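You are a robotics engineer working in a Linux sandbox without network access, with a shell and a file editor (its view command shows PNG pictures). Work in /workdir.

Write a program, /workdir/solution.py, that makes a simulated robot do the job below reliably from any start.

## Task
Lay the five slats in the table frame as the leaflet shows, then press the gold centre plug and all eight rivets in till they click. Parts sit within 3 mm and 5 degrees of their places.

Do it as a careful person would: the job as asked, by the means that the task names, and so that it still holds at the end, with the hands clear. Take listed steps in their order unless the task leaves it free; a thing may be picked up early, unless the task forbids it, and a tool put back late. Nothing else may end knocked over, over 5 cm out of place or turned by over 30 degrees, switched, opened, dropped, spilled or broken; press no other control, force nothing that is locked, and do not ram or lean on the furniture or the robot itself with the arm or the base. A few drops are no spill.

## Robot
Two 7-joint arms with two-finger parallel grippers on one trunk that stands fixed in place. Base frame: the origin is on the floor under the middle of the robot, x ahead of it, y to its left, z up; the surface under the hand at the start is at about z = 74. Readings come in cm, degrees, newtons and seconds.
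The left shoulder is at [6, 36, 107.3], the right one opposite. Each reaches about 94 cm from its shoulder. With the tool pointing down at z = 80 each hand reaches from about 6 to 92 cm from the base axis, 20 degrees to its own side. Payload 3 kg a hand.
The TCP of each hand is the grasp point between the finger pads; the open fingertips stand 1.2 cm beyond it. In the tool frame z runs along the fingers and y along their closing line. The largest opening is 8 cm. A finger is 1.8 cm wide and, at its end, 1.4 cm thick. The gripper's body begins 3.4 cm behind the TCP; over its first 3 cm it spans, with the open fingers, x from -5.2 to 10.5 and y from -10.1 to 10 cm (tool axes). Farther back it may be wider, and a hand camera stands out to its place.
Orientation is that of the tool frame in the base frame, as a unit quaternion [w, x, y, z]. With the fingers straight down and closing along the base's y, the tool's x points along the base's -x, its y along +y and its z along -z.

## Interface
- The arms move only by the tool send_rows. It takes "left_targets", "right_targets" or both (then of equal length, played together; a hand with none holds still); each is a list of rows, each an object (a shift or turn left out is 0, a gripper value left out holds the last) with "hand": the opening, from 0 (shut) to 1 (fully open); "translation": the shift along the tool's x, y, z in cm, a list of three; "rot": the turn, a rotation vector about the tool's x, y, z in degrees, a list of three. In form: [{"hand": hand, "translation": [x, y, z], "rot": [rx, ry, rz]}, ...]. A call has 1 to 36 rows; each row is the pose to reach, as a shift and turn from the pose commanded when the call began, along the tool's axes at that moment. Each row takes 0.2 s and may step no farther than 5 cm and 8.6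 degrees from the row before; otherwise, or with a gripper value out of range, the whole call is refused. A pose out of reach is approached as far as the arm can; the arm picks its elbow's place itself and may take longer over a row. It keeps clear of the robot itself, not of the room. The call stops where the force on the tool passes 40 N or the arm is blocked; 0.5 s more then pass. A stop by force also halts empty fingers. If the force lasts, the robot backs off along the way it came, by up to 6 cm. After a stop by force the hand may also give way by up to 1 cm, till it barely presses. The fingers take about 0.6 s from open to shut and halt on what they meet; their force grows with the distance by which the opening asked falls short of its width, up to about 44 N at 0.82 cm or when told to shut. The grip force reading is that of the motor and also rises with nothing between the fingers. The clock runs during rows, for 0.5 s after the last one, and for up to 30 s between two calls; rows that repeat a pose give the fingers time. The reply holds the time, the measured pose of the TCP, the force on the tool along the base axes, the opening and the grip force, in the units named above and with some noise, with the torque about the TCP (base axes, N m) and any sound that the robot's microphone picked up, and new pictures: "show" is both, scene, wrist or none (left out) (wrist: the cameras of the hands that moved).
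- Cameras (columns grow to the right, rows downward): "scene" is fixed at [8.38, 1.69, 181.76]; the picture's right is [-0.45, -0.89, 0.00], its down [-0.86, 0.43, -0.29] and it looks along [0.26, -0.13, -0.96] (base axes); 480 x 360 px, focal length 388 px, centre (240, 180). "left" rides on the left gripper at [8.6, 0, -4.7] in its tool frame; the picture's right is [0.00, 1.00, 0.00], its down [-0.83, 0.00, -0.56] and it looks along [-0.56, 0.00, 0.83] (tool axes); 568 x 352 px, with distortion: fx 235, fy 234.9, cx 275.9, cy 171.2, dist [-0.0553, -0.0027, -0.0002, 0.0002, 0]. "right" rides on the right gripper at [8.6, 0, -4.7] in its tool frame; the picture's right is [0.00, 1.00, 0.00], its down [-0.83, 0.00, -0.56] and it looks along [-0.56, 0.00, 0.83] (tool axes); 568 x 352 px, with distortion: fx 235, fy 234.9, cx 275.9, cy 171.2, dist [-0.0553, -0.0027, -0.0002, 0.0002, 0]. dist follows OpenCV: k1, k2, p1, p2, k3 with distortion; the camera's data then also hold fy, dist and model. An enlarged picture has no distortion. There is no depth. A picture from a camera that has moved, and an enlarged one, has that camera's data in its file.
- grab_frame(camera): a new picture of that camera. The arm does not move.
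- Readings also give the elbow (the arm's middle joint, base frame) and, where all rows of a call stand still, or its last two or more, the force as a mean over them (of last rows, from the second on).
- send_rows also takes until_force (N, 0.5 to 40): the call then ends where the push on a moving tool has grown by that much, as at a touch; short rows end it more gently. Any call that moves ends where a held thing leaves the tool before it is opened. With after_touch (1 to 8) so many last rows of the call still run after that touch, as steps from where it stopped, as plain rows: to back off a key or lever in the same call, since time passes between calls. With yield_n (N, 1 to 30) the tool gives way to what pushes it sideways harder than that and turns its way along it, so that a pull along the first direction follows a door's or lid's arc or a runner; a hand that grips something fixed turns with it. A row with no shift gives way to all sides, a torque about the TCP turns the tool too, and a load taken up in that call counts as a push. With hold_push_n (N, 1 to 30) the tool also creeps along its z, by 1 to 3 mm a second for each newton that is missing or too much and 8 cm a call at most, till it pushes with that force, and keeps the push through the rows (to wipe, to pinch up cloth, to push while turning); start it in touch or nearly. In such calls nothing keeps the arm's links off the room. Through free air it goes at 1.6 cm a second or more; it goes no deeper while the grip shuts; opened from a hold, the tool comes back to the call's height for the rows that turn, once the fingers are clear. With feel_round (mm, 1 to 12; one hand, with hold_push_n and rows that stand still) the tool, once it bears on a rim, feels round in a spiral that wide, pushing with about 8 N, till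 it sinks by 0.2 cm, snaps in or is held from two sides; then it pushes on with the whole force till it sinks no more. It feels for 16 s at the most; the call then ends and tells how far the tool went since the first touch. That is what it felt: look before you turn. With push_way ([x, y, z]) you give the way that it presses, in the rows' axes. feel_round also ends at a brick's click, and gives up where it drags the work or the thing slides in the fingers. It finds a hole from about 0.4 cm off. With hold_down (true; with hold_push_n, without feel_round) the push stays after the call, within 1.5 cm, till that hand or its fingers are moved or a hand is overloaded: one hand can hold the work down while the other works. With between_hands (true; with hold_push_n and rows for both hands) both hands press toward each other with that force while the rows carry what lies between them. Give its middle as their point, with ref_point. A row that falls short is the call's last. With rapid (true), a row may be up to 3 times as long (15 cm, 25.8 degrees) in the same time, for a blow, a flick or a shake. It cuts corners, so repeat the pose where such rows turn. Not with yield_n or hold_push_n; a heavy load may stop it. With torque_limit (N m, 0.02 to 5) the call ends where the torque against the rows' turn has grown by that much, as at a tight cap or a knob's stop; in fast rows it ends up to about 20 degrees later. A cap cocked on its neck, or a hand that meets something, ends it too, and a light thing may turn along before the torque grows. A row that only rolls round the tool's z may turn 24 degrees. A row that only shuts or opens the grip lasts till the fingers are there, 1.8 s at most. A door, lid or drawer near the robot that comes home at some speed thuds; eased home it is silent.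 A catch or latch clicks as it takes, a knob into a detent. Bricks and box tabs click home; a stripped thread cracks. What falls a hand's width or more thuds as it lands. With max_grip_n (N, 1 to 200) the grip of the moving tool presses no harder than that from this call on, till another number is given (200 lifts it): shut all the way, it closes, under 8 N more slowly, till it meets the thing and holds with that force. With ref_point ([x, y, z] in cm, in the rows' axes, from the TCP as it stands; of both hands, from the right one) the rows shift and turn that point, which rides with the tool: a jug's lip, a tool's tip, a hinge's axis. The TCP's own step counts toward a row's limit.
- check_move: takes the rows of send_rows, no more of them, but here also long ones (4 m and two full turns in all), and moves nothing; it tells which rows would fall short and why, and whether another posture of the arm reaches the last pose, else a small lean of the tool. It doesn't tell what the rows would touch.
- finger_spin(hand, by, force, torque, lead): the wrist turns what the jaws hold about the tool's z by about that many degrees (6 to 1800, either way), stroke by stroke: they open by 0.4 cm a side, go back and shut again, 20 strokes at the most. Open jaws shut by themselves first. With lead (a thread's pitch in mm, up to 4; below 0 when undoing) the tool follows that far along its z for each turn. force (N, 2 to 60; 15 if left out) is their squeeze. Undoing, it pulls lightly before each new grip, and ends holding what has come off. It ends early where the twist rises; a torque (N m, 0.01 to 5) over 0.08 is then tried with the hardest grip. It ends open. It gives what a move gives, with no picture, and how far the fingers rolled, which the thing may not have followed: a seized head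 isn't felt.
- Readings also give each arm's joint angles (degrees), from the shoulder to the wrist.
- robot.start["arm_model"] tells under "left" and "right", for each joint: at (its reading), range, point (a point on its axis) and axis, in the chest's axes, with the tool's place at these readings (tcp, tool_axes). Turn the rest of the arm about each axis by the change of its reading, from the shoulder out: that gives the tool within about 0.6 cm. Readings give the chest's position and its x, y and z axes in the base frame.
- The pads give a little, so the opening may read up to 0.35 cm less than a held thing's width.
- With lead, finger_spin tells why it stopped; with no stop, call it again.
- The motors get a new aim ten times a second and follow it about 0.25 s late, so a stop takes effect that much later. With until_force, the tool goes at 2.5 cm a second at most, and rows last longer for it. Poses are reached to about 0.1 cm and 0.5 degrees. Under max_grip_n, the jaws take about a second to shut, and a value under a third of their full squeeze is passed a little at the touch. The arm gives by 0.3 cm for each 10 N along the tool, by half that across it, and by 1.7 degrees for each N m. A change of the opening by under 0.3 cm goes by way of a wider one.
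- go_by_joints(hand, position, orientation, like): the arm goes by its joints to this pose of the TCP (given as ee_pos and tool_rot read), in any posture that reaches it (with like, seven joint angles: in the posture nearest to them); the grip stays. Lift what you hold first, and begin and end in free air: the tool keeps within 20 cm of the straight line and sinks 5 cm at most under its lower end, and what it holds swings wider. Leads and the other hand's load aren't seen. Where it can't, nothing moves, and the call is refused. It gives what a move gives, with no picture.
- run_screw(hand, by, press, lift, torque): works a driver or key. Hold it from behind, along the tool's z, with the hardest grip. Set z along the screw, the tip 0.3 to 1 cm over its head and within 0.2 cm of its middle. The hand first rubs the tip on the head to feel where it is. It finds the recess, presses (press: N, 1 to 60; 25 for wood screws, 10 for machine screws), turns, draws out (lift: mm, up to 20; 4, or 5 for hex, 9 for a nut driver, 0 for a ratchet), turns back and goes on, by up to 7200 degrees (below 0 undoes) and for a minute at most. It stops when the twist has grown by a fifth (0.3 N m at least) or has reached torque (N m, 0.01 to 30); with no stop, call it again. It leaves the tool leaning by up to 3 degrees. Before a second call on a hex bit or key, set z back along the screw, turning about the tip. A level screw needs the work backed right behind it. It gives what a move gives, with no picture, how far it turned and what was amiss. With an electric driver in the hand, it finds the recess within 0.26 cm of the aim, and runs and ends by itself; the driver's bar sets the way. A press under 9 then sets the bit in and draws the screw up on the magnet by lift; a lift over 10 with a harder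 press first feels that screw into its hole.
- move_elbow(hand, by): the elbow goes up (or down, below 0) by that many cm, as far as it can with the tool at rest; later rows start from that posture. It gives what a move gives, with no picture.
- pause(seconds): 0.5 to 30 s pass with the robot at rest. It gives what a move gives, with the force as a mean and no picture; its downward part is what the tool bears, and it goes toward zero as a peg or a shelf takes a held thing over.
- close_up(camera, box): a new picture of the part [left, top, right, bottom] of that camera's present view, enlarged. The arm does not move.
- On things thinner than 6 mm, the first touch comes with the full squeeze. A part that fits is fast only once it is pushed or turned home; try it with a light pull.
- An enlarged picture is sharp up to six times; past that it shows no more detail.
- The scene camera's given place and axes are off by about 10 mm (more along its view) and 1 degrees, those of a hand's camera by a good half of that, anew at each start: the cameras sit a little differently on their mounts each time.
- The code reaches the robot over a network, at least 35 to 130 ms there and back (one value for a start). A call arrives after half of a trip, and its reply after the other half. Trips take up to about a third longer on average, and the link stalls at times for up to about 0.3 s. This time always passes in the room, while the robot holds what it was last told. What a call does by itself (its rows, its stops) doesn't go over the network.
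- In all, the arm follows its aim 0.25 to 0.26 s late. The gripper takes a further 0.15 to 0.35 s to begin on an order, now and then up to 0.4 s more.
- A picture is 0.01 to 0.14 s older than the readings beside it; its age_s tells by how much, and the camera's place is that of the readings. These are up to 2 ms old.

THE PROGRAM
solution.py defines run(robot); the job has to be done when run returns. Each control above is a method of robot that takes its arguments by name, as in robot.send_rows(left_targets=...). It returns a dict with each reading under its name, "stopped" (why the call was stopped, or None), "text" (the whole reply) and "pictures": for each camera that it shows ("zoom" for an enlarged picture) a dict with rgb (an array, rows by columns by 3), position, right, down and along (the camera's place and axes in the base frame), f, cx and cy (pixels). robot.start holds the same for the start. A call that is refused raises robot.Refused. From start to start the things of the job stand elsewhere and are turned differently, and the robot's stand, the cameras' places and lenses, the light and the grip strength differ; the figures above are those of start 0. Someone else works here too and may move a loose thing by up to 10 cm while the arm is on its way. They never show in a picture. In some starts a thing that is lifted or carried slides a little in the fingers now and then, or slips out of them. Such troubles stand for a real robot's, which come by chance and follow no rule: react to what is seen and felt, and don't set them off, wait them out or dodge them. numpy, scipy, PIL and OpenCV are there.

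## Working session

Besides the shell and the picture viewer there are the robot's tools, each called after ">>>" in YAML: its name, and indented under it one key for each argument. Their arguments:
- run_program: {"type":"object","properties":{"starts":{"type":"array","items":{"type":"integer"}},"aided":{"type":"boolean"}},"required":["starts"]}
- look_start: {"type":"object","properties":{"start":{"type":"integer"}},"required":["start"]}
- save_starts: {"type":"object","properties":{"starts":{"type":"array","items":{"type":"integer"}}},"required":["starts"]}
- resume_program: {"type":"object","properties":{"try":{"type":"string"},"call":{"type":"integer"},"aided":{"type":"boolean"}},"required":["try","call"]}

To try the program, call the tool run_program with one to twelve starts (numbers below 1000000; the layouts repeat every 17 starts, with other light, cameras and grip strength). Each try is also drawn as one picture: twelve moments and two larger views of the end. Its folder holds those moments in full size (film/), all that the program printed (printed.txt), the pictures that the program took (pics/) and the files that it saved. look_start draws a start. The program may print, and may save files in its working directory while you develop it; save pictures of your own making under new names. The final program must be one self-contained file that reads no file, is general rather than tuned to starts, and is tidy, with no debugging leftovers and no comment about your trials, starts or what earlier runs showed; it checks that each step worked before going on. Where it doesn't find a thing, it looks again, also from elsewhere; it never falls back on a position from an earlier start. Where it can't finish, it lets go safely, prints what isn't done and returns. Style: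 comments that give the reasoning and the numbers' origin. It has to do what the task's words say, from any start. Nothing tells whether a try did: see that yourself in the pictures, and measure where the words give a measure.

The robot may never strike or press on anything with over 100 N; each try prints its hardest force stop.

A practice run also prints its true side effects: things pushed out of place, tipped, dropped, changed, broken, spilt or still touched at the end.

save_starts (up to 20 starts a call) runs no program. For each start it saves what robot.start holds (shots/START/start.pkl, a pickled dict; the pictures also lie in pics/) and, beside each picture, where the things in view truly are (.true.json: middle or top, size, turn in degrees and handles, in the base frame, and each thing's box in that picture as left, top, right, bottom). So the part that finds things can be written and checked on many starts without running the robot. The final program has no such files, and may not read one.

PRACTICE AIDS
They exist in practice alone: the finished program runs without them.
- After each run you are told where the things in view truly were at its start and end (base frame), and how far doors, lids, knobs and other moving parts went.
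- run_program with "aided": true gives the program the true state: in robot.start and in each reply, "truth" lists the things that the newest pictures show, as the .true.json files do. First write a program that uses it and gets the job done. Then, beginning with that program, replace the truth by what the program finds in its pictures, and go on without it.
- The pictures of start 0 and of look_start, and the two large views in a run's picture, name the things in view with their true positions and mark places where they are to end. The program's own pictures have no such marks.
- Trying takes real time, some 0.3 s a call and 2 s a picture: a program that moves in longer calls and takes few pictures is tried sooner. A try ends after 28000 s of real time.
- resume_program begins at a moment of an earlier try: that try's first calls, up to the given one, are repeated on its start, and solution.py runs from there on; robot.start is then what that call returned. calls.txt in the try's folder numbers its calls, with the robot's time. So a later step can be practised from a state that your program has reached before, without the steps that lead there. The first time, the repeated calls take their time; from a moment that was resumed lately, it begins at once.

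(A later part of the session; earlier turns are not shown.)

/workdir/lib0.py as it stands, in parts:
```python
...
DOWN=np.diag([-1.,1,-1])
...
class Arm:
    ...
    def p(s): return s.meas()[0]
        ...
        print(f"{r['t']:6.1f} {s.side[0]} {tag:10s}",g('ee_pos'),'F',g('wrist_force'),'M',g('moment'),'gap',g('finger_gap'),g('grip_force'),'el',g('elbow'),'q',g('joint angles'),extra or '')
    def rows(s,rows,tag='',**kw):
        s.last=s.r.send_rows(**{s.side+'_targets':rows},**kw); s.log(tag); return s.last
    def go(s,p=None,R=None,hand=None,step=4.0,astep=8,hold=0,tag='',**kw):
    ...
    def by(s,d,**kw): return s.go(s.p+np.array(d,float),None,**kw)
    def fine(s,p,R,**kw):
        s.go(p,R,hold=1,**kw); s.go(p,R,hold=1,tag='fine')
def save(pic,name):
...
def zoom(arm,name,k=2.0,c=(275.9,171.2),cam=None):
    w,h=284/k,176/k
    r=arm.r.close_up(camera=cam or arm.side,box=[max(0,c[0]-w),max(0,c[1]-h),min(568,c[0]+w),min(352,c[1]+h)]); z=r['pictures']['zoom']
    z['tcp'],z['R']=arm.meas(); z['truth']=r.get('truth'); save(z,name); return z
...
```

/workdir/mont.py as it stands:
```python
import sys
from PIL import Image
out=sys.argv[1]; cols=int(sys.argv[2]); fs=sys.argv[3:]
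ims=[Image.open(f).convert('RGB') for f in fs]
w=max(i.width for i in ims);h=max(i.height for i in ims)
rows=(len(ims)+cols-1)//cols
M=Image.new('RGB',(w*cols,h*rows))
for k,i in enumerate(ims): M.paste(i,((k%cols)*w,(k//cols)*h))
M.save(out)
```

```bash
cd /workdir; D=$(ls -d runs/* | tail -1); sed -e 's/ el \[.*\] \(\[\x27.*\)$/ \1/; s/ el \[[^]]*\] q \[[^]]*\]//' $D/printed.txt | grep -v 'T black push' | cut -c1-260
```

```text
   1.8 r            [45.93, -30.01, 94.98] F [-0.6, 0.0, 0.2] M [0.02, -0.01, -0.01] gap 8.0 0.0 
   4.0 l            [45.97, 17.22, 82.07] F [0.4, -0.6, -0.5] M [0.0, 0.0, -0.03] gap 5.2 0.0 
   5.0 l fine       [46.02, 17.17, 81.96] F [0.3, 1.0, 0.8] M [0.03, 0.01, 0.01] gap 5.2 0.1 
   7.8 l down       [45.97, 17.24, 76.75] F [-0.4, 0.1, -0.2] M [0.0, 0.01, 0.03] gap 5.2 0.1 
   9.8 l shut       [45.97, 17.24, 76.75] F [-0.6, 1.1, 0.0] M [0.03, -0.24, 0.09] gap 3.96 23.2 
  10.8 l lift       [46.0, 17.21, 84.71] F [-0.1, -1.8, -1.4] M [0.01, 0.02, 0.01] gap 3.95 22.8 
  13.1 l            [46.05, -2.97, 82.57] F [0.3, -0.5, -1.3] M [0.0, 0.0, -0.02] gap 3.95 23.0 
  14.0 l fine       [46.01, -3.0, 82.53] F [0.3, -0.4, -1.6] M [0.0, 0.02, 0.04] gap 3.95 23.4 
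  16.7 l lay        [46.01, -3.01, 80.15] F [-0.5, 0.1, 0.0] M [0.03, 0.02, -0.04] gap 3.95 22.5 ["stopped in row 10 (left hand): the force on the tool changed by as much as was asked; the commanded pose now lies on the row's line, as far along as the tool got
  17.9 l rest       [46.01, -3.0, 80.15] F [-0.2, 0.2, -0.8] M [0.01, 0.04, -0.04] gap 3.95 22.6 
  19.4 l open       [46.0, -3.01, 80.15] F [0.3, -0.3, -0.6] M [-0.03, 0.0, 0.02] gap 4.14 0.1 
  20.8 l up         [46.05, -2.98, 82.12] F [-1.1, 0.2, -0.6] M [0.01, 0.02, 0.04] gap 4.14 0.1 
  21.8 l up         [45.9, -2.95, 90.18] F [0.4, 0.8, 0.4] M [-0.01, 0.05, -0.04] gap 7.99 0.1 
    T long teak slat [46.0, -3.0, 79.2] -90.0 0
    T middling teak slat [46.0, 24.2, 75.8] 90.0 0
    T middling teak slat [46.0, -23.2, 75.8] -90.0 0
    T short teak slat [46.0, 31.2, 75.8] 90.0 0
    T short teak slat [46.0, -30.2, 75.8] -90.0 0
    T side table frame [46.0, -3.0, 77.1] -90.0 0
  22.8 r            [45.96, -30.01, 95.0] F [0.4, -0.5, 0.3] M [-0.01, 0.01, -0.01] gap 8.0 0.0 
  25.2 l            [46.03, 24.18, 81.95] F [0.8, -0.5, 0.4] M [-0.02, 0.01, 0.01] gap 5.2 0.1 
  26.1 l fine       [46.04, 24.17, 81.95] F [0.3, 0.0, -0.1] M [0.01, 0.02, 0.02] gap 5.2 0.0 
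  29.0 l down       [46.11, 24.19, 76.92] F [-0.4, -0.2, 0.0] M [0.01, 0.0, 0.0] gap 5.2 0.1 
  31.0 l shut       [46.11, 24.19, 76.93] F [-0.1, -0.4, 0.3] M [0.04, -0.18, 0.02] gap 3.96 23.0 
  31.9 l lift       [46.01, 24.23, 84.95] F [0.2, 0.3, -1.6] M [-0.05, 0.02, 0.02] gap 3.96 22.6 
  34.2 l            [45.99, 2.53, 82.5] F [0.1, -0.2, -0.5] M [0.0, 0.0, 0.0] gap 3.96 23.1 
  35.2 l fine       [46.01, 2.53, 82.53] F [0.9, 0.4, 0.1] M [-0.04, 0.05, 0.04] gap 3.96 22.9 
  37.8 l lay        [46.07, 2.44, 80.32] F [0.7, -0.2, -0.4] M [-0.01, -0.06, 0.01] gap 3.96 22.9 ["stopped in row 10 (left hand): the force on the tool changed by as much as was asked; the commanded pose now lies on the row's line, as far along as the tool go
  39.0 l rest       [46.07, 2.44, 80.32] F [1.1, 0.7, -0.2] M [-0.01, -0.08, 0.02] gap 3.96 22.5 
  40.6 l open       [46.06, 2.4, 80.31] F [0.0, -0.8, -0.3] M [0.01, -0.01, -0.01] gap 4.16 0.0 
  41.9 l up         [46.03, 2.43, 82.28] F [-0.5, -0.7, -0.7] M [0.01, 0.0, 0.01] gap 4.16 0.0 
  43.4 l up         [46.01, 2.5, 90.31] F [0.1, -0.9, 0.3] M [-0.01, 0.01, -0.02] gap 7.97 0.0 
    T long teak slat [46.0, -3.1, 79.2] -90.0 0
    T middling teak slat [46.0, 2.5, 79.2] 90.0 0
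    T middling teak slat [46.0, -23.2, 75.8] -90.0 0
    T short teak slat [46.0, 31.2, 75.8] 90.0 0
    T short teak slat [46.0, -30.2, 75.8] -90.0 0
    T side table frame [46.0, -3.1, 77.1] -90.0 0
  45.5 l            [45.83, 25.04, 95.01] F [-0.1, -0.1, 0.5] M [0.05, 0.01, 0.03] gap 7.97 0.1 
  47.1 r            [46.0, -23.16, 81.92] F [-0.6, 0.8, 0.1] M [0.03, 0.02, -0.01] gap 5.21 0.0 
  48.1 r fine       [46.04, -23.26, 82.05] F [0.3, -0.7, -0.7] M [-0.02, 0.01, -0.01] gap 5.21 0.1 
  51.0 r down       [45.98, -23.15, 76.72] F [0.9, -2.3, 0.3] M [0.05, 0.03, -0.02] gap 5.18 0.0 
  53.0 r shut       [45.99, -23.16, 76.72] F [-0.5, 0.5, 1.0] M [-0.01, 0.22, -0.01] gap 3.96 23.2 
  54.2 r lift       [45.92, -23.15, 84.83] F [-0.2, -0.8, -0.6] M [0.0, 0.02, 0.03] gap 3.96 23.1 
  56.0 r            [46.1, -8.54, 82.4] F [-0.5, 0.8, -1.0] M [0.02, 0.0, -0.01] gap 3.96 22.9 
  57.0 r fine       [45.95, -8.47, 82.53] F [0.2, 0.1, -0.8] M [0.01, 0.0, 0.03] gap 3.96 23.1 
  59.0 r lay        [45.98, -8.43, 81.16] F [0.6, 0.4, 0.5] M [0.03, 0.05, -0.03] gap 3.96 23.3 ["stopped in row 7 (right hand): the force on the tool changed by as much as was asked; the commanded pose now lies on the row's line, as far along as the tool got"
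  60.2 r rest       [45.86, -8.48, 81.12] F [0.7, -0.3, 0.3] M [0.02, -0.01, -0.04] gap 3.96 22.9 
  61.8 r open       [45.87, -8.48, 81.12] F [-0.5, 0.8, -0.6] M [0.02, -0.01, 0.01] gap 4.13 0.0 
  63.3 r up         [45.87, -8.49, 83.08] F [-0.1, -0.4, 0.2] M [0.05, 0.01, 0.0] gap 4.13 0.0 
  64.5 r up         [45.92, -8.41, 91.1] F [-0.1, 0.3, 0.0] M [0.02, 0.0, -0.01] gap 8.0 0.2 
    T long teak slat [46.0, -3.1, 79.2] -90.0 0
    T middling teak slat [46.0, 2.5, 79.2] 90.0 0
    T middling teak slat [45.9, -8.6, 79.2] -90.0 0
    T short teak slat [46.0, 31.2, 75.8] 90.0 0
    T short teak slat [46.0, -30.2, 75.8] -90.0 0
    T side table frame [46.0, -3.1, 77.1] -90.0 0
  66.6 r            [46.09, -30.08, 95.05] F [-1.1, -0.1, -0.2] M [-0.03, 0.0, 0.01] gap 8.0 0.1 
  68.2 l            [46.02, 31.13, 82.0] F [-0.5, -0.7, -0.2] M [0.0, -0.01, 0.04] gap 5.21 0.1 
  69.1 l fine       [45.99, 31.21, 81.99] F [0.3, -0.1, -0.1] M [0.0, -0.02, 0.0] gap 5.21 0.0 
  72.0 l down       [46.09, 31.25, 76.84] F [-0.6, 0.9, -0.3] M [0.01, 0.0, -0.02] gap 5.21 0.0 
  74.0 l shut       [46.05, 31.26, 76.75] F [-0.6, -0.6, -0.5] M [0.0, 0.0, 0.01] gap 3.93 23.0 
  74.9 l lift       [45.99, 31.24, 84.73] F [0.3, 0.0, -0.9] M [-0.05, 0.03, -0.04] gap 3.93 23.7 
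  77.2 l            [46.07, 8.05, 82.5] F [-0.1, 0.9, 0.5] M [0.02, 0.01, -0.02] gap 3.93 23.1 
  78.2 l fine       [46.01, 7.99, 82.56] F [0.6, -0.7, -0.7] M [-0.02, 0.0, -0.03] gap 3.93 23.5 
  80.8 l lay        [46.08, 8.0, 80.3] F [0.6, 0.8, -0.1] M [0.04, 0.02, -0.06] gap 3.93 22.3 ["stopped in row 10 (left hand): the force on the tool changed by as much as was asked; the commanded pose now lies on the row's line, as far along as the tool got"]
  81.9 l rest       [46.08, 8.0, 80.3] F [0.7, 1.0, 0.6] M [0.05, -0.02, -0.02] gap 3.93 22.8 
  83.5 l open       [45.98, 7.97, 80.31] F [-0.3, 0.1, -0.2] M [0.01, 0.04, -0.04] gap 4.1 0.1 
  85.1 l up         [46.06, 7.97, 82.3] F [-0.3, -0.6, 0.4] M [0.0, 0.0, -0.03] gap 4.1 0.1 
  86.3 l up         [46.04, 7.95, 90.26] F [1.0, 0.5, -0.8] M [0.01, 0.03, -0.05] gap 8.01 0.1 
    T long teak slat [46.0, -3.1, 79.2] -90.0 0
    T middling teak slat [46.0, 2.3, 79.2] 90.0 0
    T middling teak slat [45.9, -8.6, 79.2] -90.0 0
    T short teak slat [46.0, 8.0, 79.2] 90.0 0
    T short teak slat [46.0, -30.2, 75.8] -90.0 0
    T side table frame [46.0, -3.1, 77.1] -90.0 0
  88.1 l            [46.01, 25.02, 94.96] F [-0.1, 0.3, 0.3] M [0.03, 0.01, 0.01] gap 8.01 0.1 
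  89.7 r            [45.98, -30.23, 81.94] F [-0.1, -0.2, -0.3] M [0.02, 0.03, -0.01] gap 5.2 0.1 
  90.7 r fine       [46.03, -30.23, 82.07] F [-0.1, -0.1, -0.3] M [-0.01, 0.03, 0.02] gap 5.2 0.0 
  93.5 r down       [45.96, -30.2, 76.79] F [0.5, 0.1, 0.2] M [0.01, -0.04, -0.01] gap 5.2 0.1 
  95.5 r shut       [45.97, -30.2, 76.8] F [0.1, 0.2, 0.4] M [0.01, 0.1, -0.03] gap 3.95 22.8 
  96.5 r lift       [46.02, -30.21, 84.82] F [0.0, -0.5, -1.0] M [0.02, 0.04, 0.01] gap 3.95 22.9 
  98.5 r            [46.02, -13.99, 82.45] F [-0.3, 0.1, -0.9] M [-0.01, -0.01, 0.0] gap 3.95 23.1 
  99.5 r fine       [46.02, -14.02, 82.51] F [-0.8, -0.7, -1.3] M [0.02, 0.02, 0.01] gap 3.95 23.2 
 101.5 r lay        [45.99, -14.05, 81.06] F [0.4, 0.1, 0.0] M [0.05, -0.03, 0.0] gap 3.95 22.5 ["stopped in row 7 (right hand): the force on the tool changed by as much as was asked; the commanded pose now lies on the row's line, as far along as the tool got"
 102.7 r rest       [46.0, -14.05, 81.06] F [0.3, 0.3, -0.3] M [0.01, 0.0, -0.04] gap 3.95 22.6 
 104.2 r open       [46.02, -14.0, 81.09] F [-0.2, 0.5, -0.4] M [0.04, 0.01, 0.05] gap 4.16 0.1 
 105.8 r up         [46.01, -14.0, 83.11] F [-0.2, -0.1, 0.4] M [0.03, 0.01, -0.04] gap 4.16 0.0 
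 107.0 r up         [45.99, -13.94, 91.08] F [0.4, -0.5, -0.7] M [-0.02, 0.0, 0.02] gap 7.98 0.0 
    T long teak slat [46.0, -3.1, 79.2] -90.0 0
    T middling teak slat [46.0, 2.4, 79.2] 90.0 0
    T middling teak slat [45.9, -8.5, 79.2] -90.0 0
    T short teak slat [46.0, 8.0, 79.2] 90.0 0
    T short teak slat [46.0, -14.1, 79.2] -90.0 0
    T side table frame [46.0, -3.1, 77.1] -90.0 0
 108.0 l            [46.02, 24.97, 94.94] F [-0.3, 0.8, 0.0] M [0.02, 0.02, 0.0] gap 8.01 0.2 
 110.0 r            [61.87, -34.68, 89.21] F [0.0, -0.5, 0.1] M [-0.05, 0.03, 0.0] gap 4.31 0.1 
 111.3 r            [61.49, -34.84, 80.58] F [0.2, 1.3, -0.1] M [0.0, 0.01, 0.02] gap 4.31 0.0 
 112.3 r fine       [61.67, -34.64, 80.6] F [0.7, 0.8, 0.6] M [0.02, 0.0, -0.02] gap 4.31 0.0 
 114.0 r down       [61.72, -34.66, 78.37] F [0.0, -0.2, -0.2] M [0.0, -0.03, 0.0] gap 4.31 0.1 
 116.5 r shut       [61.72, -34.66, 78.37] F [-0.7, 0.8, 0.1] M [0.0, 0.02, 0.03] gap 2.63 23.0 
 117.7 r lift       [61.8, -34.83, 87.35] F [0.5, 0.4, 0.3] M [0.02, 0.05, 0.0] gap 2.63 23.2 
    T gold centre plug [61.8, -34.8, 85.6] 86.0 0
 120.3 r            [45.99, -2.9, 87.88] F [-0.5, -0.6, 0.1] M [0.0, 0.01, 0.01] gap 2.63 22.7 
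 121.5 r            [45.92, -2.99, 83.67] F [0.7, 0.5, 0.2] M [-0.01, -0.01, 0.0] gap 2.63 23.1 
 122.5 r fine       [46.02, -2.97, 83.57] F [-0.4, -0.3, -0.2] M [0.01, 0.01, 0.01] gap 2.63 22.7 
    T gold centre plug [46.0, -3.0, 81.8] 86.0 0
 124.0 r in         [46.03, -3.01, 83.09] F [0.1, 0.7, -0.1] M [0.02, 0.03, 0.0] gap 2.63 22.7 
 125.1 r in         [45.92, -3.02, 82.65] F [-0.4, -0.4, -0.1] M [0.01, -0.04, 0.0] gap 2.63 23.3 
 126.3 r in         [45.98, -3.02, 82.14] F [-0.7, -0.5, -0.4] M [0.03, -0.03, -0.02] gap 2.63 23.0 
 127.5 r in         [45.99, -3.0, 81.98] F [-0.1, 0.1, 0.7] M [0.0, -0.03, 0.02] gap 2.63 22.8 
 128.7 r in         [46.03, -2.99, 81.84] F [-0.1, 0.4, 0.1] M [-0.03, -0.01, 0.0] gap 2.63 23.1 
 129.8 r in         [46.01, -2.99, 81.62] F [-0.3, 0.0, 0.5] M [0.0, 0.02, 0.03] gap 2.63 22.8 
 131.0 r in         [46.02, -3.01, 81.51] F [0.6, -0.5, -0.1] M [-0.02, 0.02, -0.01] gap 2.63 22.3 
 132.2 r in         [46.01, -3.01, 81.37] F [-0.3, 0.2, 0.3] M [0.0, -0.03, 0.01] gap 2.63 22.3 
 133.4 r in         [46.03, -3.03, 81.19] F [-0.1, -0.1, -0.7] M [0.03, -0.01, -0.03] gap 2.64 23.0 
 134.5 r in         [46.05, -3.02, 81.14] F [0.0, -0.1, 3.0] M [-0.04, -0.01, 0.0] gap 2.64 23.5 
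 135.7 r in         [46.05, -3.01, 81.12] F [-0.7, -0.2, 3.8] M [-0.03, 0.0, 0.01] gap 2.64 23.2 
 136.9 r in         [46.06, -3.01, 81.11] F [-1.3, -1.7, 7.0] M [-0.05, 0.04, -0.03] gap 2.64 23.9 
 138.1 r in         [46.07, -3.01, 81.11] F [-4.0, -2.2, 13.4] M [-0.21, 0.07, -0.07] gap 2.64 22.6 
 139.2 r in         [46.07, -3.0, 81.11] F [-2.6, -3.5, 15.2] M [-0.16, 0.06, -0.01] gap 2.64 22.9 
 140.4 r in         [46.08, -2.99, 81.11] F [-5.1, -3.2, 19.8] M [-0.19, 0.08, -0.01] gap 2.64 22.6 
 141.6 r in         [46.08, -2.99, 81.11] F [-5.5, -4.6, 21.6] M [-0.2, 0.11, -0.05] gap 2.64 23.3 
    T gold centre plug [46.0, -3.0, 79.3] 86.0 0
 144.8 r open       [46.08, -3.01, 81.17] F [-0.6, 0.0, -0.5] M [-0.01, -0.01, -0.01] gap 3.85 0.1 
 145.8 r up         [45.98, -2.98, 86.16] F [-0.4, -0.4, -0.3] M [0.01, 0.03, -0.03] gap 3.85 0.2 
    T gold centre plug [46.0, -3.0, 79.4] 86.0 0
    T long teak slat [46.0, -3.0, 79.2] -90.0 0
    T middling teak slat [46.0, 2.4, 79.2] 90.0 0
    T middling teak slat [45.9, -8.5, 79.2] -90.0 0
    T short teak slat [46.0, 8.0, 79.2] 90.0 0
    T short teak slat [46.1, -14.1, 79.2] -90.0 0
    T side table frame [46.0, -3.1, 77.1] -90.0 0
 148.9 r            [43.0, -43.82, 89.41] F [-0.1, 0.9, -0.1] M [-0.03, 0.03, -0.02] gap 2.94 0.0 
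 150.3 r            [43.01, -43.98, 80.49] F [-0.5, -0.5, 0.6] M [0.0, 0.03, -0.02] gap 2.94 0.0 
 151.2 r fine       [42.73, -43.93, 80.57] F [-0.4, 0.6, 0.1] M [-0.02, 0.01, 0.0] gap 2.94 0.0 
 152.9 r down       [42.76, -43.83, 78.45] F [0.5, -0.3, 0.4] M [-0.02, -0.01, 0.01] gap 2.94 0.0 
 155.4 r shut       [42.77, -43.84, 78.44] F [0.5, 0.6, 0.3] M [0.02, -0.03, -0.01] gap 1.29 23.2 
 156.6 r lift       [42.72, -43.93, 87.46] F [0.4, -0.1, 0.2] M [0.02, 0.0, 0.01] gap 1.29 22.9 
    T gold centre plug [46.0, -3.0, 79.4] 86.0 0
 159.4 r            [51.3, -8.45, 87.89] F [1.0, 0.7, -0.2] M [0.06, -0.02, -0.04] gap 1.29 22.7 
 160.6 r            [51.2, -8.57, 83.62] F [-0.5, -0.4, 0.0] M [-0.01, 0.0, 0.02] gap 1.29 22.8 
 161.6 r fine       [51.19, -8.46, 83.65] F [0.5, 0.1, 0.0] M [-0.01, 0.01, -0.03] gap 1.29 23.3 
    T gold centre plug [46.0, -3.0, 79.4] 86.0 0
 163.2 r in         [51.16, -8.45, 83.2] F [0.1, 0.2, -0.5] M [0.0, 0.03, -0.04] gap 1.29 23.2 
 164.4 r in         [51.17, -8.47, 82.7] F [0.2, 0.6, -0.2] M [0.01, -0.01, 0.01] gap 1.29 23.2 
 165.6 r in         [51.18, -8.45, 82.18] F [-0.8, -0.3, 0.7] M [0.01, -0.03, 0.02] gap 1.29 23.0 
 166.8 r in         [51.18, -8.45, 82.11] F [0.8, 0.0, 0.2] M [-0.03, 0.0, 0.01] gap 1.29 23.4 
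 167.9 r in         [51.17, -8.44, 81.9] F [0.5, 0.5, 0.0] M [-0.01, 0.01, -0.02] gap 1.29 22.7 
 169.1 r in         [51.26, -8.41, 81.77] F [0.2, 0.7, 0.0] M [0.01, 0.0, -0.03] gap 1.29 22.5 
 170.3 r in         [51.18, -8.44, 81.63] F [-0.5, -0.8, 0.3] M [0.07, -0.01, 0.02] gap 1.29 22.9 
 171.4 r in         [51.17, -8.47, 81.39] F [0.6, -2.1, -0.3] M [0.02, 0.02, 0.02] gap 1.29 23.2 
 172.6 r in         [51.18, -8.49, 81.3] F [-0.3, -0.8, -0.3] M [0.0, -0.02, 0.0] gap 1.29 23.1 
 173.8 r in         [51.23, -8.48, 81.2] F [-0.2, -1.7, 2.2] M [-0.01, -0.04, 0.03] gap 1.29 22.7 
 175.0 r in         [51.22, -8.54, 81.1] F [-1.9, -1.4, 2.5] M [-0.01, 0.0, 0.0] gap 1.25 23.2 
 176.1 r in         [51.22, -8.53, 81.1] F [-1.8, -4.8, 7.1] M [-0.06, 0.07, 0.04] gap 1.25 23.1 
 177.3 r in         [51.22, -8.53, 81.1] F [-1.8, -4.8, 10.0] M [-0.09, 0.03, 0.05] gap 1.25 23.0 ['heard: snap']
 178.5 r in         [51.22, -8.53, 81.1] F [-3.6, -4.2, 14.5] M [-0.11, 0.08, 0.0] gap 1.25 23.1 
 179.7 r in         [51.22, -8.53, 81.1] F [-4.8, -6.3, 16.7] M [-0.1, 0.13, 0.03] gap 1.25 22.8 
 180.8 r in         [51.22, -8.53, 81.09] F [-5.9, -7.4, 22.1] M [-0.14, 0.09, 0.03] gap 1.25 23.3 
    T gold centre plug [46.0, -3.0, 79.4] 86.0 0
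 184.1 r open       [51.19, -8.5, 81.17] F [-0.3, 0.0, -1.2] M [-0.02, 0.01, 0.0] gap 2.37 0.0 ['heard: pop']
 185.2 r up         [51.25, -8.5, 86.34] F [0.4, 0.7, 0.5] M [0.01, -0.03, 0.01] gap 2.37 0.0 
    T gold centre plug [46.0, -3.0, 79.4] 86.0 0
    T long teak slat [46.0, -3.0, 79.2] -90.0 0
    T middling teak slat [46.0, 2.4, 79.2] 90.0 0
    T middling teak slat [46.0, -8.5, 79.2] -90.0 0
    T short teak slat [46.0, 8.0, 79.2] 90.0 0
    T short teak slat [46.1, -14.0, 79.2] -90.0 0
    T side table frame [46.0, -3.1, 77.1] -90.0 0
 187.1 r            [62.27, -23.76, 88.98] F [0.0, 0.6, -0.3] M [-0.03, -0.04, 0.02] gap 2.86 0.1 
 188.5 r            [62.4, -23.86, 80.65] F [0.1, 0.4, 0.5] M [0.0, 0.02, -0.06] gap 2.86 0.1 
 189.4 r fine       [62.36, -23.75, 80.67] F [0.4, 0.3, -0.2] M [0.0, 0.01, 0.01] gap 2.86 0.1 
 191.1 r down       [62.45, -23.79, 78.34] F [0.0, 0.9, 0.4] M [0.01, 0.02, -0.01] gap 2.86 0.1 
 193.6 r shut       [62.45, -23.79, 78.35] F [0.4, 0.0, 0.9] M [0.02, 0.0, -0.01] gap 1.26 23.3 
 194.7 r lift       [62.53, -23.74, 87.31] F [-0.2, 0.6, 0.5] M [0.03, -0.02, 0.01] gap 1.26 23.0 
    T gold centre plug [46.0, -3.0, 79.4] 86.0 0
 196.4 r            [51.11, -14.02, 87.99] F [-0.4, -0.3, -0.7] M [0.02, 0.01, -0.03] gap 1.26 22.8 
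 197.6 r            [51.2, -13.94, 83.59] F [0.2, -0.6, -0.2] M [-0.01, 0.02, 0.0] gap 1.26 22.7 
 198.6 r fine       [51.2, -13.96, 83.6] F [0.3, 0.6, 1.1] M [-0.01, 0.01, -0.03] gap 1.26 22.9 
    T gold centre plug [46.0, -3.0, 79.4] 86.0 0
 200.0 r in         [51.22, -13.98, 83.15] F [-0.4, -0.2, 0.8] M [0.03, -0.01, -0.01] gap 1.26 23.0 
 201.2 r in         [51.25, -13.98, 82.62] F [-0.3, 0.4, 0.4] M [0.03, -0.02, -0.07] gap 1.26 23.0 
 202.4 r in         [51.24, -13.97, 82.11] F [0.4, -0.2, -0.7] M [0.0, 0.0, -0.01] gap 1.26 23.2 
 203.5 r in         [51.24, -13.98, 81.9] F [1.2, -0.3, 0.4] M [0.0, -0.02, -0.04] gap 1.26 22.7 
 204.7 r in         [51.22, -13.98, 81.81] F [-0.1, 0.2, -0.2] M [0.01, -0.05, -0.05] gap 1.26 23.3 
 205.9 r in         [51.25, -14.04, 81.66] F [0.1, 0.6, -0.2] M [-0.01, 0.01, 0.01] gap 1.26 23.4 
 207.1 r in         [51.23, -14.02, 81.49] F [0.0, -0.4, -0.1] M [-0.01, 0.01, -0.03] gap 1.26 23.2 
 208.2 r in         [51.23, -14.01, 81.37] F [0.1, 0.0, -1.0] M [0.01, 0.01, -0.02] gap 1.26 23.4 
 209.4 r in         [51.32, -14.02, 81.17] F [0.5, -0.9, -0.4] M [-0.03, -0.01, -0.04] gap 1.26 23.2 
 210.6 r in         [51.33, -14.01, 81.15] F [-0.2, 0.1, 1.2] M [-0.06, -0.01, 0.02] gap 1.26 23.1 
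 211.8 r in         [51.33, -14.01, 81.15] F [-1.3, -0.9, 5.0] M [-0.11, 0.02, 0.0] gap 1.26 23.9 
 212.9 r in         [51.33, -14.01, 81.14] F [-1.8, -1.5, 7.8] M [-0.08, -0.03, -0.03] gap 1.26 23.3 
 214.1 r in         [51.32, -14.01, 81.14] F [-1.2, -0.1, 12.2] M [-0.16, 0.07, -0.01] gap 1.26 22.6 
 215.3 r in         [51.32, -14.01, 81.14] F [-1.4, -1.1, 14.6] M [-0.12, 0.1, 0.0] gap 1.26 23.4 
 216.5 r in         [51.33, -14.0, 81.14] F [-3.6, -1.2, 18.0] M [-0.13, 0.11, 0.0] gap 1.26 22.9 
 217.7 r in         [51.33, -14.0, 81.13] F [-5.4, -3.7, 22.9] M [-0.18, 0.19, 0.04] gap 1.26 23.1 
    T gold centre plug [46.0, -3.0, 79.4] 86.0 0
 220.3 r open       [51.32, -14.01, 81.15] F [-0.3, 0.0, -0.6] M [-0.01, 0.02, 0.0] gap 2.36 0.0 
 221.2 r up         [51.3, -14.08, 86.18] F [0.6, 0.1, -0.6] M [-0.03, 0.05, 0.02] gap 2.36 0.0 
    T gold centre plug [46.0, -3.0, 79.4] 86.0 0
    T long teak slat [46.0, -3.0, 79.2] -90.0 0
    T middling teak slat [46.0, 2.4, 79.2] 90.0 0
    T middling teak slat [46.0, -8.5, 79.2] -90.0 0
    T short teak slat [46.0, 8.0, 79.2] 90.0 0
    T short teak slat [46.0, -14.0, 79.2] -90.0 0
    T side table frame [46.0, -3.0, 77.1] -90.0 0
```

```bash
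cd /workdir; python3 - <<'EOF'
s=open('lib0.py').read()
a=s.index("        ex={k:v"); b=s.index("    def rows(")
s=s[:a]+'''        extra=[l[:230] for l in r['text'].split('\\n') if not l.startswith(('left','right','chest','t:'))]
        if tag or extra: print(f"{r['t']:6.1f} {s.side[0]} {tag:6s}",g('ee_pos'),'F',g('wrist_force'),'gap',g('finger_gap'),g('grip_force'),extra or '')
'''+s[b:]
s=s.replace("s.go(p,R,hold=1,tag='fine')","s.go(p,R,hold=1)")
s+='''
def near(z,p,d=3):
    for t in z['truth'] or []:
        if np.linalg.norm(np.array(t['centre'][:2])-p[:2])<d and 'board' not in t['name']: print('    T',t['name'],t['centre'],t['yaw'],t['tilt'])
'''
open('lib0.py','w').write(s)
EOF
cat lib0.py > solution.py; cat >> solution.py <<'EOF'
def run(robot):
    L=Arm(robot,'left');R=Arm(robot,'right');A=R
    n=0
    for h,d in [((46,-3),2.8),((51.2,-8.5),1.4),((51.2,-14.05),1.4)]:
        h=np.array(h)
        A.go([*h,86],DOWN,hand=0,hold=2)
        A.fine([*h,82.6],DOWN)
        if n==1:
            for f in (4,8,12,16,20,25,30):
                A.go(hold=5,hold_push_n=f,tag='push%d'%f)
        else:
            for k in range(14):
                r=A.by([0,0,-0.15],hold=1,tag='in')
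                if r['right_wrist_force'][2]>30 or r['stopped']: break
        A.go([*h,85],DOWN,hand=0,tag='up')
        z=zoom(A,'p%d'%n,3,(276,230)); near(z,h)
        A.go([*h,84],DOWN,hand=(d+1)/8,hold=3)
        A.fine([*h,81.4],DOWN)
        A.go(hand=0,hold=4,tag='shut')
        for k in range(10):
            r=A.by([0,0,0.1],hold=1,tag='pull')
            if 'pop' in r['text']: break
        z=zoom(A,'q%d'%n,3,(276,260)); near(z,h)
        A.go(hand=(d+1)/8,hold=3,tag='open'); A.by([0,0,4]); n+=1
EOF
tail -3 runs/004_start15/calls.txt
```

```text
170 220.3 s send_rows
171 221.2 s send_rows
172 221.3 s close_up
```

>>> resume_program:
  try: "runs/004_start15"
  call: 171
  aided: true

```text
start 15: the program ran to its end; ended at 322 s after 93 calls; force stops 2, the hardest at 43 N; side effects: none; picture: runs/005_start15/film.png
truly, at the start (base frame, cm): long teak slat middle [46.0, 17.2, 75.8], turned -90.0 degrees; middling teak slat middle [46.0, 24.2, 75.8], turned 90.0 degrees; middling teak slat middle [46.0, -23.2, 75.8], turned -90.0 degrees; short teak slat middle [46.0, 31.2, 75.8], turned 90.0 degrees; short teak slat middle [46.0, -30.2, 75.8], turned -90.0 degrees; black push rivet middle [48.6, 43.0, 75.5], turned -159.0 degrees; black push rivet middle [32.2, 34.0, 76.6], turned -83.0 degrees; black push rivet middle [33.3, 41.5, 75.5], turned 142.0 degrees; black push rivet middle [44.2, 45.1, 75.5], turned -27.0 degrees; black push rivet middle [39.4, -47.4, 75.5], turned 93.0 degrees; black push rivet middle [42.8, -43.9, 76.6], turned 67.0 degrees; black push rivet middle [36.0, -46.4, 75.2], turned 7.0 degrees; black push rivet middle [62.4, -23.8, 76.6], turned -73.0 degrees; gold centre plug middle [61.7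, -34.7, 76.6], turned 86.0 degrees; side table frame middle [46.0, -3.0, 77.1], turned -90.0 degrees; table job board middle [46.0, -3.0, 75.7], turned -90.0 degrees
truly, at the end (base frame, cm): long teak slat middle [46.0, -3.0, 79.2], turned -90.0 degrees; middling teak slat middle [46.1, 2.4, 79.2], turned 90.0 degrees; middling teak slat middle [46.0, -8.5, 79.2], turned -90.0 degrees; short teak slat middle [45.9, 8.0, 79.2], turned 90.0 degrees; short teak slat middle [46.0, -14.0, 79.2], turned -90.0 degrees; black push rivet middle [48.6, 43.0, 75.5], turned -159.0 degrees; black push rivet middle [32.2, 34.0, 76.6], turned -83.0 degrees; black push rivet middle [33.3, 41.5, 75.5], turned 142.0 degrees; black push rivet middle [44.2, 45.1, 75.5], turned -27.0 degrees; black push rivet middle [62.5, -22.4, 75.7], turned -25.0 degrees; gold centre plug middle [46.1, -3.0, 79.4], turned 85.0 degrees; side table frame middle [46.1, -3.0, 77.1], turned -90.0 degrees; table job board middle [46.0, -3.0, 75.7], turned -90.0 degrees; table leaflet middle [77.2, -4.5, 87.3], turned -97.0 degrees
 17.9 ['stops so far: 2, the hardest at 43 N']
 298.8 r in     [51.1, -13.97, 81.12] F [-0.1, 1.0, 0.1] gap 0.0 18.6 ['stops so far: 2, the hardest at 43 N']
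 299.8 r in     [51.1, -13.97, 81.12] F [0.5, -0.1, 2.5] gap 0.0 18.0 ['stops so far: 2, the hardest at 43 N']
 300.8 r in     [51.1, -13.97, 81.12] F [-1.8, -1.2, 7.7] gap 0.0 17.9 ['stops so far: 2, the hardest at 43 N']
 301.8 r in     [51.1, -13.97, 81.12] F [-3.6, -2.3, 9.4] gap 0.0 18.1 ['stops so far: 2, the hardest at 43 N']
 302.7 r in     [51.1, -13.97, 81.12] F [-4.0, -2.9, 15.6] gap 0.0 18.1 ['stops so far: 2, the hardest at 43 N']
 303.7 r up     [51.26, -14.15, 84.26] F [0.6, -0.2, 0.1] gap 0.0 17.6 ['stops so far: 2, the hardest at 43 N']
 305.4 r        [51.26, -14.0, 84.1] F [0.3, 1.3, 0.1] gap 2.41 0.1 ['stops so far: 2, the hardest at 43 N']
 306.3 r        [51.13, -13.99, 81.46] F [0.1, 0.3, 0.4] gap 2.41 0.1 ['stops so far: 2, the hardest at 43 N']
 307.3 r        [51.22, -14.05, 81.35] F [0.3, 0.6, -0.5] gap 2.41 0.1 ['stops so far: 2, the hardest at 43 N']
 309.3 r shut   [51.22, -14.06, 81.35] F [0.8, 0.1, 0.2] gap 0.0 18.2 ['stops so far: 2, the hardest at 43 N']
 310.3 r pull   [51.21, -14.05, 81.46] F [0.5, 0.7, 0.2] gap 0.0 18.0 ['stops so far: 2, the hardest at 43 N']
 311.2 r pull   [51.13, -14.09, 81.55] F [-0.1, 0.1, -0.2] gap 0.0 18.1 ['stops so far: 2, the hardest at 43 N']
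 312.2 r pull   [51.12, -14.09, 81.65] F [-0.3, -0.2, 0.0] gap 0.0 18.2 ['stops so far: 2, the hardest at 43 N']
 313.2 r pull   [51.13, -14.08, 81.76] F [-0.3, 0.2, 1.2] gap 0.0 18.2 ['stops so far: 2, the hardest at 43 N']
 314.2 r pull   [51.11, -14.08, 81.86] F [0.1, 0.0, -0.1] gap 0.0 18.4 ['stops so far: 2, the hardest at 43 N']
 315.1 r pull   [51.11, -14.1, 81.97] F [0.1, 0.7, 0.1] gap 0.0 18.4 ['stops so far: 2, the hardest at 43 N']
 316.1 r pull   [51.13, -14.07, 82.1] F [0.2, -0.4, 0.5] gap 0.0 17.8 ['stops so far: 2, the hardest at 43 N']
 317.1 r pull   [51.13, -14.1, 82.21] F [0.6, -0.1, -0.6] gap 0.0 17.8 ['stops so far: 2, the hardest at 43 N']
 318.1 r pull   [51.12, -14.08, 82.29] F [-0.2, 0.9, -0.6] gap 0.0 18.1 ['stops so far: 2, the hardest at 43 N']
 319.0 r pull   [51.12, -14.09, 82.4] F [-0.1, -0.1, 0.1] gap 0.0 18.5 ['stops so far: 2, the hardest at 43 N']
 321.1 r open   [51.12, -14.09, 82.4] F [0.4, -0.1, 0.4] gap 2.4 0.0 ['stops so far: 2, the hardest at 43 N']
 322.1 r        [51.16, -14.1, 86.33] F [0.0, 0.0, -0.6] gap 2.4 0.0 ['stops so far: 2, the hardest at 43 N']
```

```bash
cd /workdir; D=$(ls -d runs/* | tail -1); sed -e "s/'stops so far[^']*'//" $D/printed.txt | head -88| cut -c1-230; cd $D; python3 ../../mont.py ../../my/a.png 3 p0.png p1.png p2.png q0.png q1.png q2.png ../004_start15/hold5.png ../004_start15/hold6.png ../004_start15/pre6.png ../004_start15/hold0.png ../004_start15/hold3.png ../004_start15/over6.png
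```

```text
 222.1 r        [45.98, -2.92, 85.99] F [0.2, 0.3, 0.9] gap 0.0 18.4 []
 223.1 r        [45.93, -3.06, 82.53] F [0.4, 0.3, 0.0] gap 0.0 18.0 []
 224.1 r        [46.02, -2.96, 82.65] F [0.0, 0.2, -0.4] gap 0.0 18.4 []
 225.1 r in     [46.12, -2.93, 82.47] F [0.5, 0.4, 0.2] gap 0.0 18.2 []
 226.0 r in     [46.08, -2.95, 82.35] F [-0.5, -0.3, 0.1] gap 0.0 18.3 []
 227.0 r in     [46.06, -2.92, 82.19] F [0.1, -0.6, 0.3] gap 0.0 18.4 []
 228.0 r in     [46.08, -2.9, 82.14] F [-0.3, -0.4, 2.2] gap 0.0 17.9 []
 229.0 r in     [46.05, -2.93, 82.04] F [-0.8, -1.2, 3.0] gap 0.0 18.0 ['heard: snap', ]
 229.9 r in     [46.05, -2.93, 82.04] F [-2.1, -2.1, 8.1] gap 0.0 17.9 []
 230.9 r in     [46.05, -2.92, 82.04] F [-2.5, -2.7, 9.3] gap 0.0 18.3 []
 231.9 r in     [46.03, -2.91, 82.04] F [-4.6, -2.8, 15.4] gap 0.0 18.5 []
 232.9 r in     [46.02, -2.89, 82.04] F [-4.3, -3.8, 17.4] gap 0.0 18.4 []
 233.8 r in     [46.02, -2.88, 82.03] F [-6.0, -3.1, 22.7] gap 0.0 17.8 []
 234.8 r in     [46.04, -2.86, 82.06] F [-7.0, -3.0, 23.7] gap 0.0 18.0 []
 235.8 r in     [46.03, -2.85, 82.06] F [-8.9, -3.8, 27.0] gap 0.0 18.1 []
 236.8 r in     [46.02, -2.85, 82.06] F [-9.6, -4.8, 30.8] gap 0.0 18.4 []
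 237.7 r up     [46.02, -3.18, 83.64] F [-0.2, -0.6, 0.1] gap 0.0 18.1 []
    T long teak slat [46.0, -3.0, 79.2] -90.0 0
    T gold centre plug [46.0, -3.0, 79.3] 86.0 0
    T side table frame [46.0, -3.0, 77.1] -90.0 0
 239.4 r        [45.97, -2.93, 83.98] F [-0.2, 0.1, -0.3] gap 3.8 0.0 []
 240.4 r        [45.98, -2.97, 81.5] F [0.5, -0.6, -0.5] gap 3.8 0.1 []
 241.4 r        [46.03, -3.04, 81.36] F [0.6, 0.0, 0.0] gap 3.8 0.0 []
 243.4 r shut   [46.04, -3.02, 81.35] F [-0.4, 1.6, 0.4] gap 2.57 22.8 []
 245.1 r pull   [46.04, -3.03, 81.36] F [0.2, 0.2, -3.0] gap 2.57 23.0 []
 246.1 r pull   [46.04, -3.03, 81.36] F [0.2, 0.5, -5.6] gap 2.57 23.7 []
 247.8 r pull   [46.05, -3.0, 81.69] F [-0.2, -0.1, -1.1] gap 2.57 22.9 ['heard: pop', ]
    T long teak slat [46.0, -3.0, 79.2] -90.0 0
    T gold centre plug [46.1, -3.0, 79.6] 85.0 0
    T side table frame [46.0, -3.0, 77.1] -90.0 0
 249.7 r open   [46.05, -3.01, 81.69] F [-0.6, -0.2, 0.2] gap 3.81 0.0 []
 250.6 r        [46.06, -3.04, 85.71] F [0.5, 0.3, -0.6] gap 3.81 0.0 []
 252.0 r        [51.16, -8.62, 86.0] F [0.9, -0.9, -0.3] gap 0.0 18.1 []
 253.0 r        [51.14, -8.46, 82.45] F [0.0, -0.3, 0.8] gap 0.0 17.7 []
 254.0 r        [51.27, -8.53, 82.59] F [0.9, 0.1, 0.6] gap 0.0 18.2 []
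 255.8 r push4  [51.26, -8.53, 81.61] F [0.3, -0.7, -0.7] gap 0.0 18.4 []
 257.5 r push8  [51.28, -8.54, 81.13] F [-1.9, -3.9, 7.3] gap 0.0 17.9 []
 259.3 r push12 [51.28, -8.54, 81.13] F [-3.6, -5.0, 12.7] gap 0.0 18.2 []
 261.1 r push16 [51.29, -8.53, 81.13] F [-5.3, -3.2, 17.0] gap 0.0 18.1 []
 262.9 r push20 [51.29, -8.53, 81.13] F [-7.2, -5.8, 21.1] gap 0.0 17.9 []
 264.6 r push25 [51.3, -8.53, 81.13] F [-8.4, -6.8, 25.5] gap 0.0 18.1 []
 266.4 r push30 [51.3, -8.52, 81.13] F [-9.3, -6.2, 30.1] gap 0.0 18.6 []
 267.4 r up     [51.16, -8.33, 83.69] F [-0.1, -0.9, -1.1] gap 0.0 18.0 []
 269.0 r        [51.28, -8.57, 83.95] F [-0.4, 0.0, 0.5] gap 2.39 0.0 []
 270.0 r        [51.2, -8.56, 81.46] F [0.2, 0.6, -0.8] gap 2.39 0.1 []
 270.9 r        [51.14, -8.43, 81.44] F [0.7, -1.0, -0.2] gap 2.39 0.0 []
 272.9 r shut   [51.13, -8.47, 81.44] F [-0.4, -0.5, -0.7] gap 0.01 18.7 []
 273.9 r pull   [51.15, -8.48, 81.53] F [-0.4, 0.3, -0.1] gap 0.01 18.1 []
 274.9 r pull   [51.13, -8.48, 81.64] F [0.8, -0.6, 0.9] gap 0.01 17.8 []
 275.9 r pull   [51.14, -8.47, 81.74] F [-0.8, 0.2, -0.2] gap 0.01 17.8 []
 276.8 r pull   [51.15, -8.47, 81.82] F [0.5, 0.3, -0.1] gap 0.01 18.6 []
 277.8 r pull   [51.16, -8.47, 81.93] F [-1.1, -0.9, -0.6] gap 0.01 18.4 []
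 278.8 r pull   [51.12, -8.46, 82.03] F [0.0, 0.9, 1.1] gap 0.01 18.2 []
 279.8 r pull   [51.15, -8.45, 82.14] F [0.5, -1.1, -0.1] gap 0.01 17.8 []
 280.7 r pull   [51.17, -8.58, 82.24] F [0.4, -0.6, -0.7] gap 0.01 18.0 []
 281.7 r pull   [51.14, -8.45, 82.24] F [0.4, 0.0, -0.8] gap 0.01 18.1 []
 282.7 r pull   [51.14, -8.46, 82.36] F [0.6, -0.6, -0.5] gap 0.01 18.1 []
 284.7 r open   [51.14, -8.46, 82.36] F [-0.3, 0.2, -0.6] gap 2.41 0.0 []
 285.6 r        [51.17, -8.52, 86.5] F [0.3, 0.4, 0.9] gap 2.41 0.1 []
 287.0 r        [51.21, -14.04, 85.94] F [0.7, 0.0, -0.1] gap 0.0 17.7 []
 288.0 r        [51.24, -14.12, 82.52] F [0.6, -0.7, 0.2] gap 0.0 18.2 []
 289.0 r        [51.17, -14.01, 82.58] F [0.8, -0.1, -0.1] gap 0.0 18.6 []
 290.0 r in     [51.16, -13.99, 82.5] F [-0.1, -0.1, -0.3] gap 0.0 18.2 []
 290.9 r in     [51.16, -13.99, 82.28] F [-0.1, 0.3, -0.3] gap 0.0 18.2 []
 292.0 r in     [51.16, -14.0, 82.18] F [0.2, 1.0, -0.1] gap 0.0 17.9 []
 293.0 r in     [51.15, -13.97, 81.92] F [0.2, -0.4, -0.6] gap 0.0 18.0 []
 294.0 r in     [51.13, -13.96, 81.84] F [-0.2, -0.5, 1.0] gap 0.0 18.0 []
 294.9 r in     [51.15, -13.97, 81.74] F [0.1, -0.3, -0.3] gap 0.0 17.8 []
 295.9 r in     [51.13, -13.96, 81.55] F [-0.6, 0.6, -0.8] gap 0.0 18.5 []
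 296.9 r in     [51.11, -13.95, 81.45] F [0.0, -0.5, 0.5] gap 0.0 17.8 []
 297.9 r in     [51.11, -13.96, 81.3] F [-0.1, 0.1, 0.3] gap 0.0 17.9 []
 298.8 r in     [51.1, -13.97, 81.12] F [-0.1, 1.0, 0.1] gap 0.0 18.6 []
 299.8 r in     [51.1, -13.97, 81.12] F [0.5, -0.1, 2.5] gap 0.0 18.0 []
 300.8 r in     [51.1, -13.97, 81.12] F [-1.8, -1.2, 7.7] gap 0.0 17.9 []
 301.8 r in     [51.1, -13.97, 81.12] F [-3.6, -2.3, 9.4] gap 0.0 18.1 []
 302.7 r in     [51.1, -13.97, 81.12] F [-4.0, -2.9, 15.6] gap 0.0 18.1 []
 303.7 r up     [51.26, -14.15, 84.26] F [0.6, -0.2, 0.1] gap 0.0 17.6 []
 305.4 r        [51.26, -14.0, 84.1] F [0.3, 1.3, 0.1] gap 2.41 0.1 []
 306.3 r        [51.13, -13.99, 81.46] F [0.1, 0.3, 0.4] gap 2.41 0.1 []
 307.3 r        [51.22, -14.05, 81.35] F [0.3, 0.6, -0.5] gap 2.41 0.1 []
 309.3 r shut   [51.22, -14.06, 81.35] F [0.8, 0.1, 0.2] gap 0.0 18.2 []
 310.3 r pull   [51.21, -14.05, 81.46] F [0.5, 0.7, 0.2] gap 0.0 18.0 []
 311.2 r pull   [51.13, -14.09, 81.55] F [-0.1, 0.1, -0.2] gap 0.0 18.1 []
 312.2 r pull   [51.12, -14.09, 81.65] F [-0.3, -0.2, 0.0] gap 0.0 18.2 []
 313.2 r pull   [51.13, -14.08, 81.76] F [-0.3, 0.2, 1.2] gap 0.0 18.2 []
 314.2 r pull   [51.11, -14.08, 81.86] F [0.1, 0.0, -0.1] gap 0.0 18.4 []
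 315.1 r pull   [51.11, -14.1, 81.97] F [0.1, 0.7, 0.1] gap 0.0 18.4 []
 316.1 r pull   [51.13, -14.07, 82.1] F [0.2, -0.4, 0.5] gap 0.0 17.8 []
```

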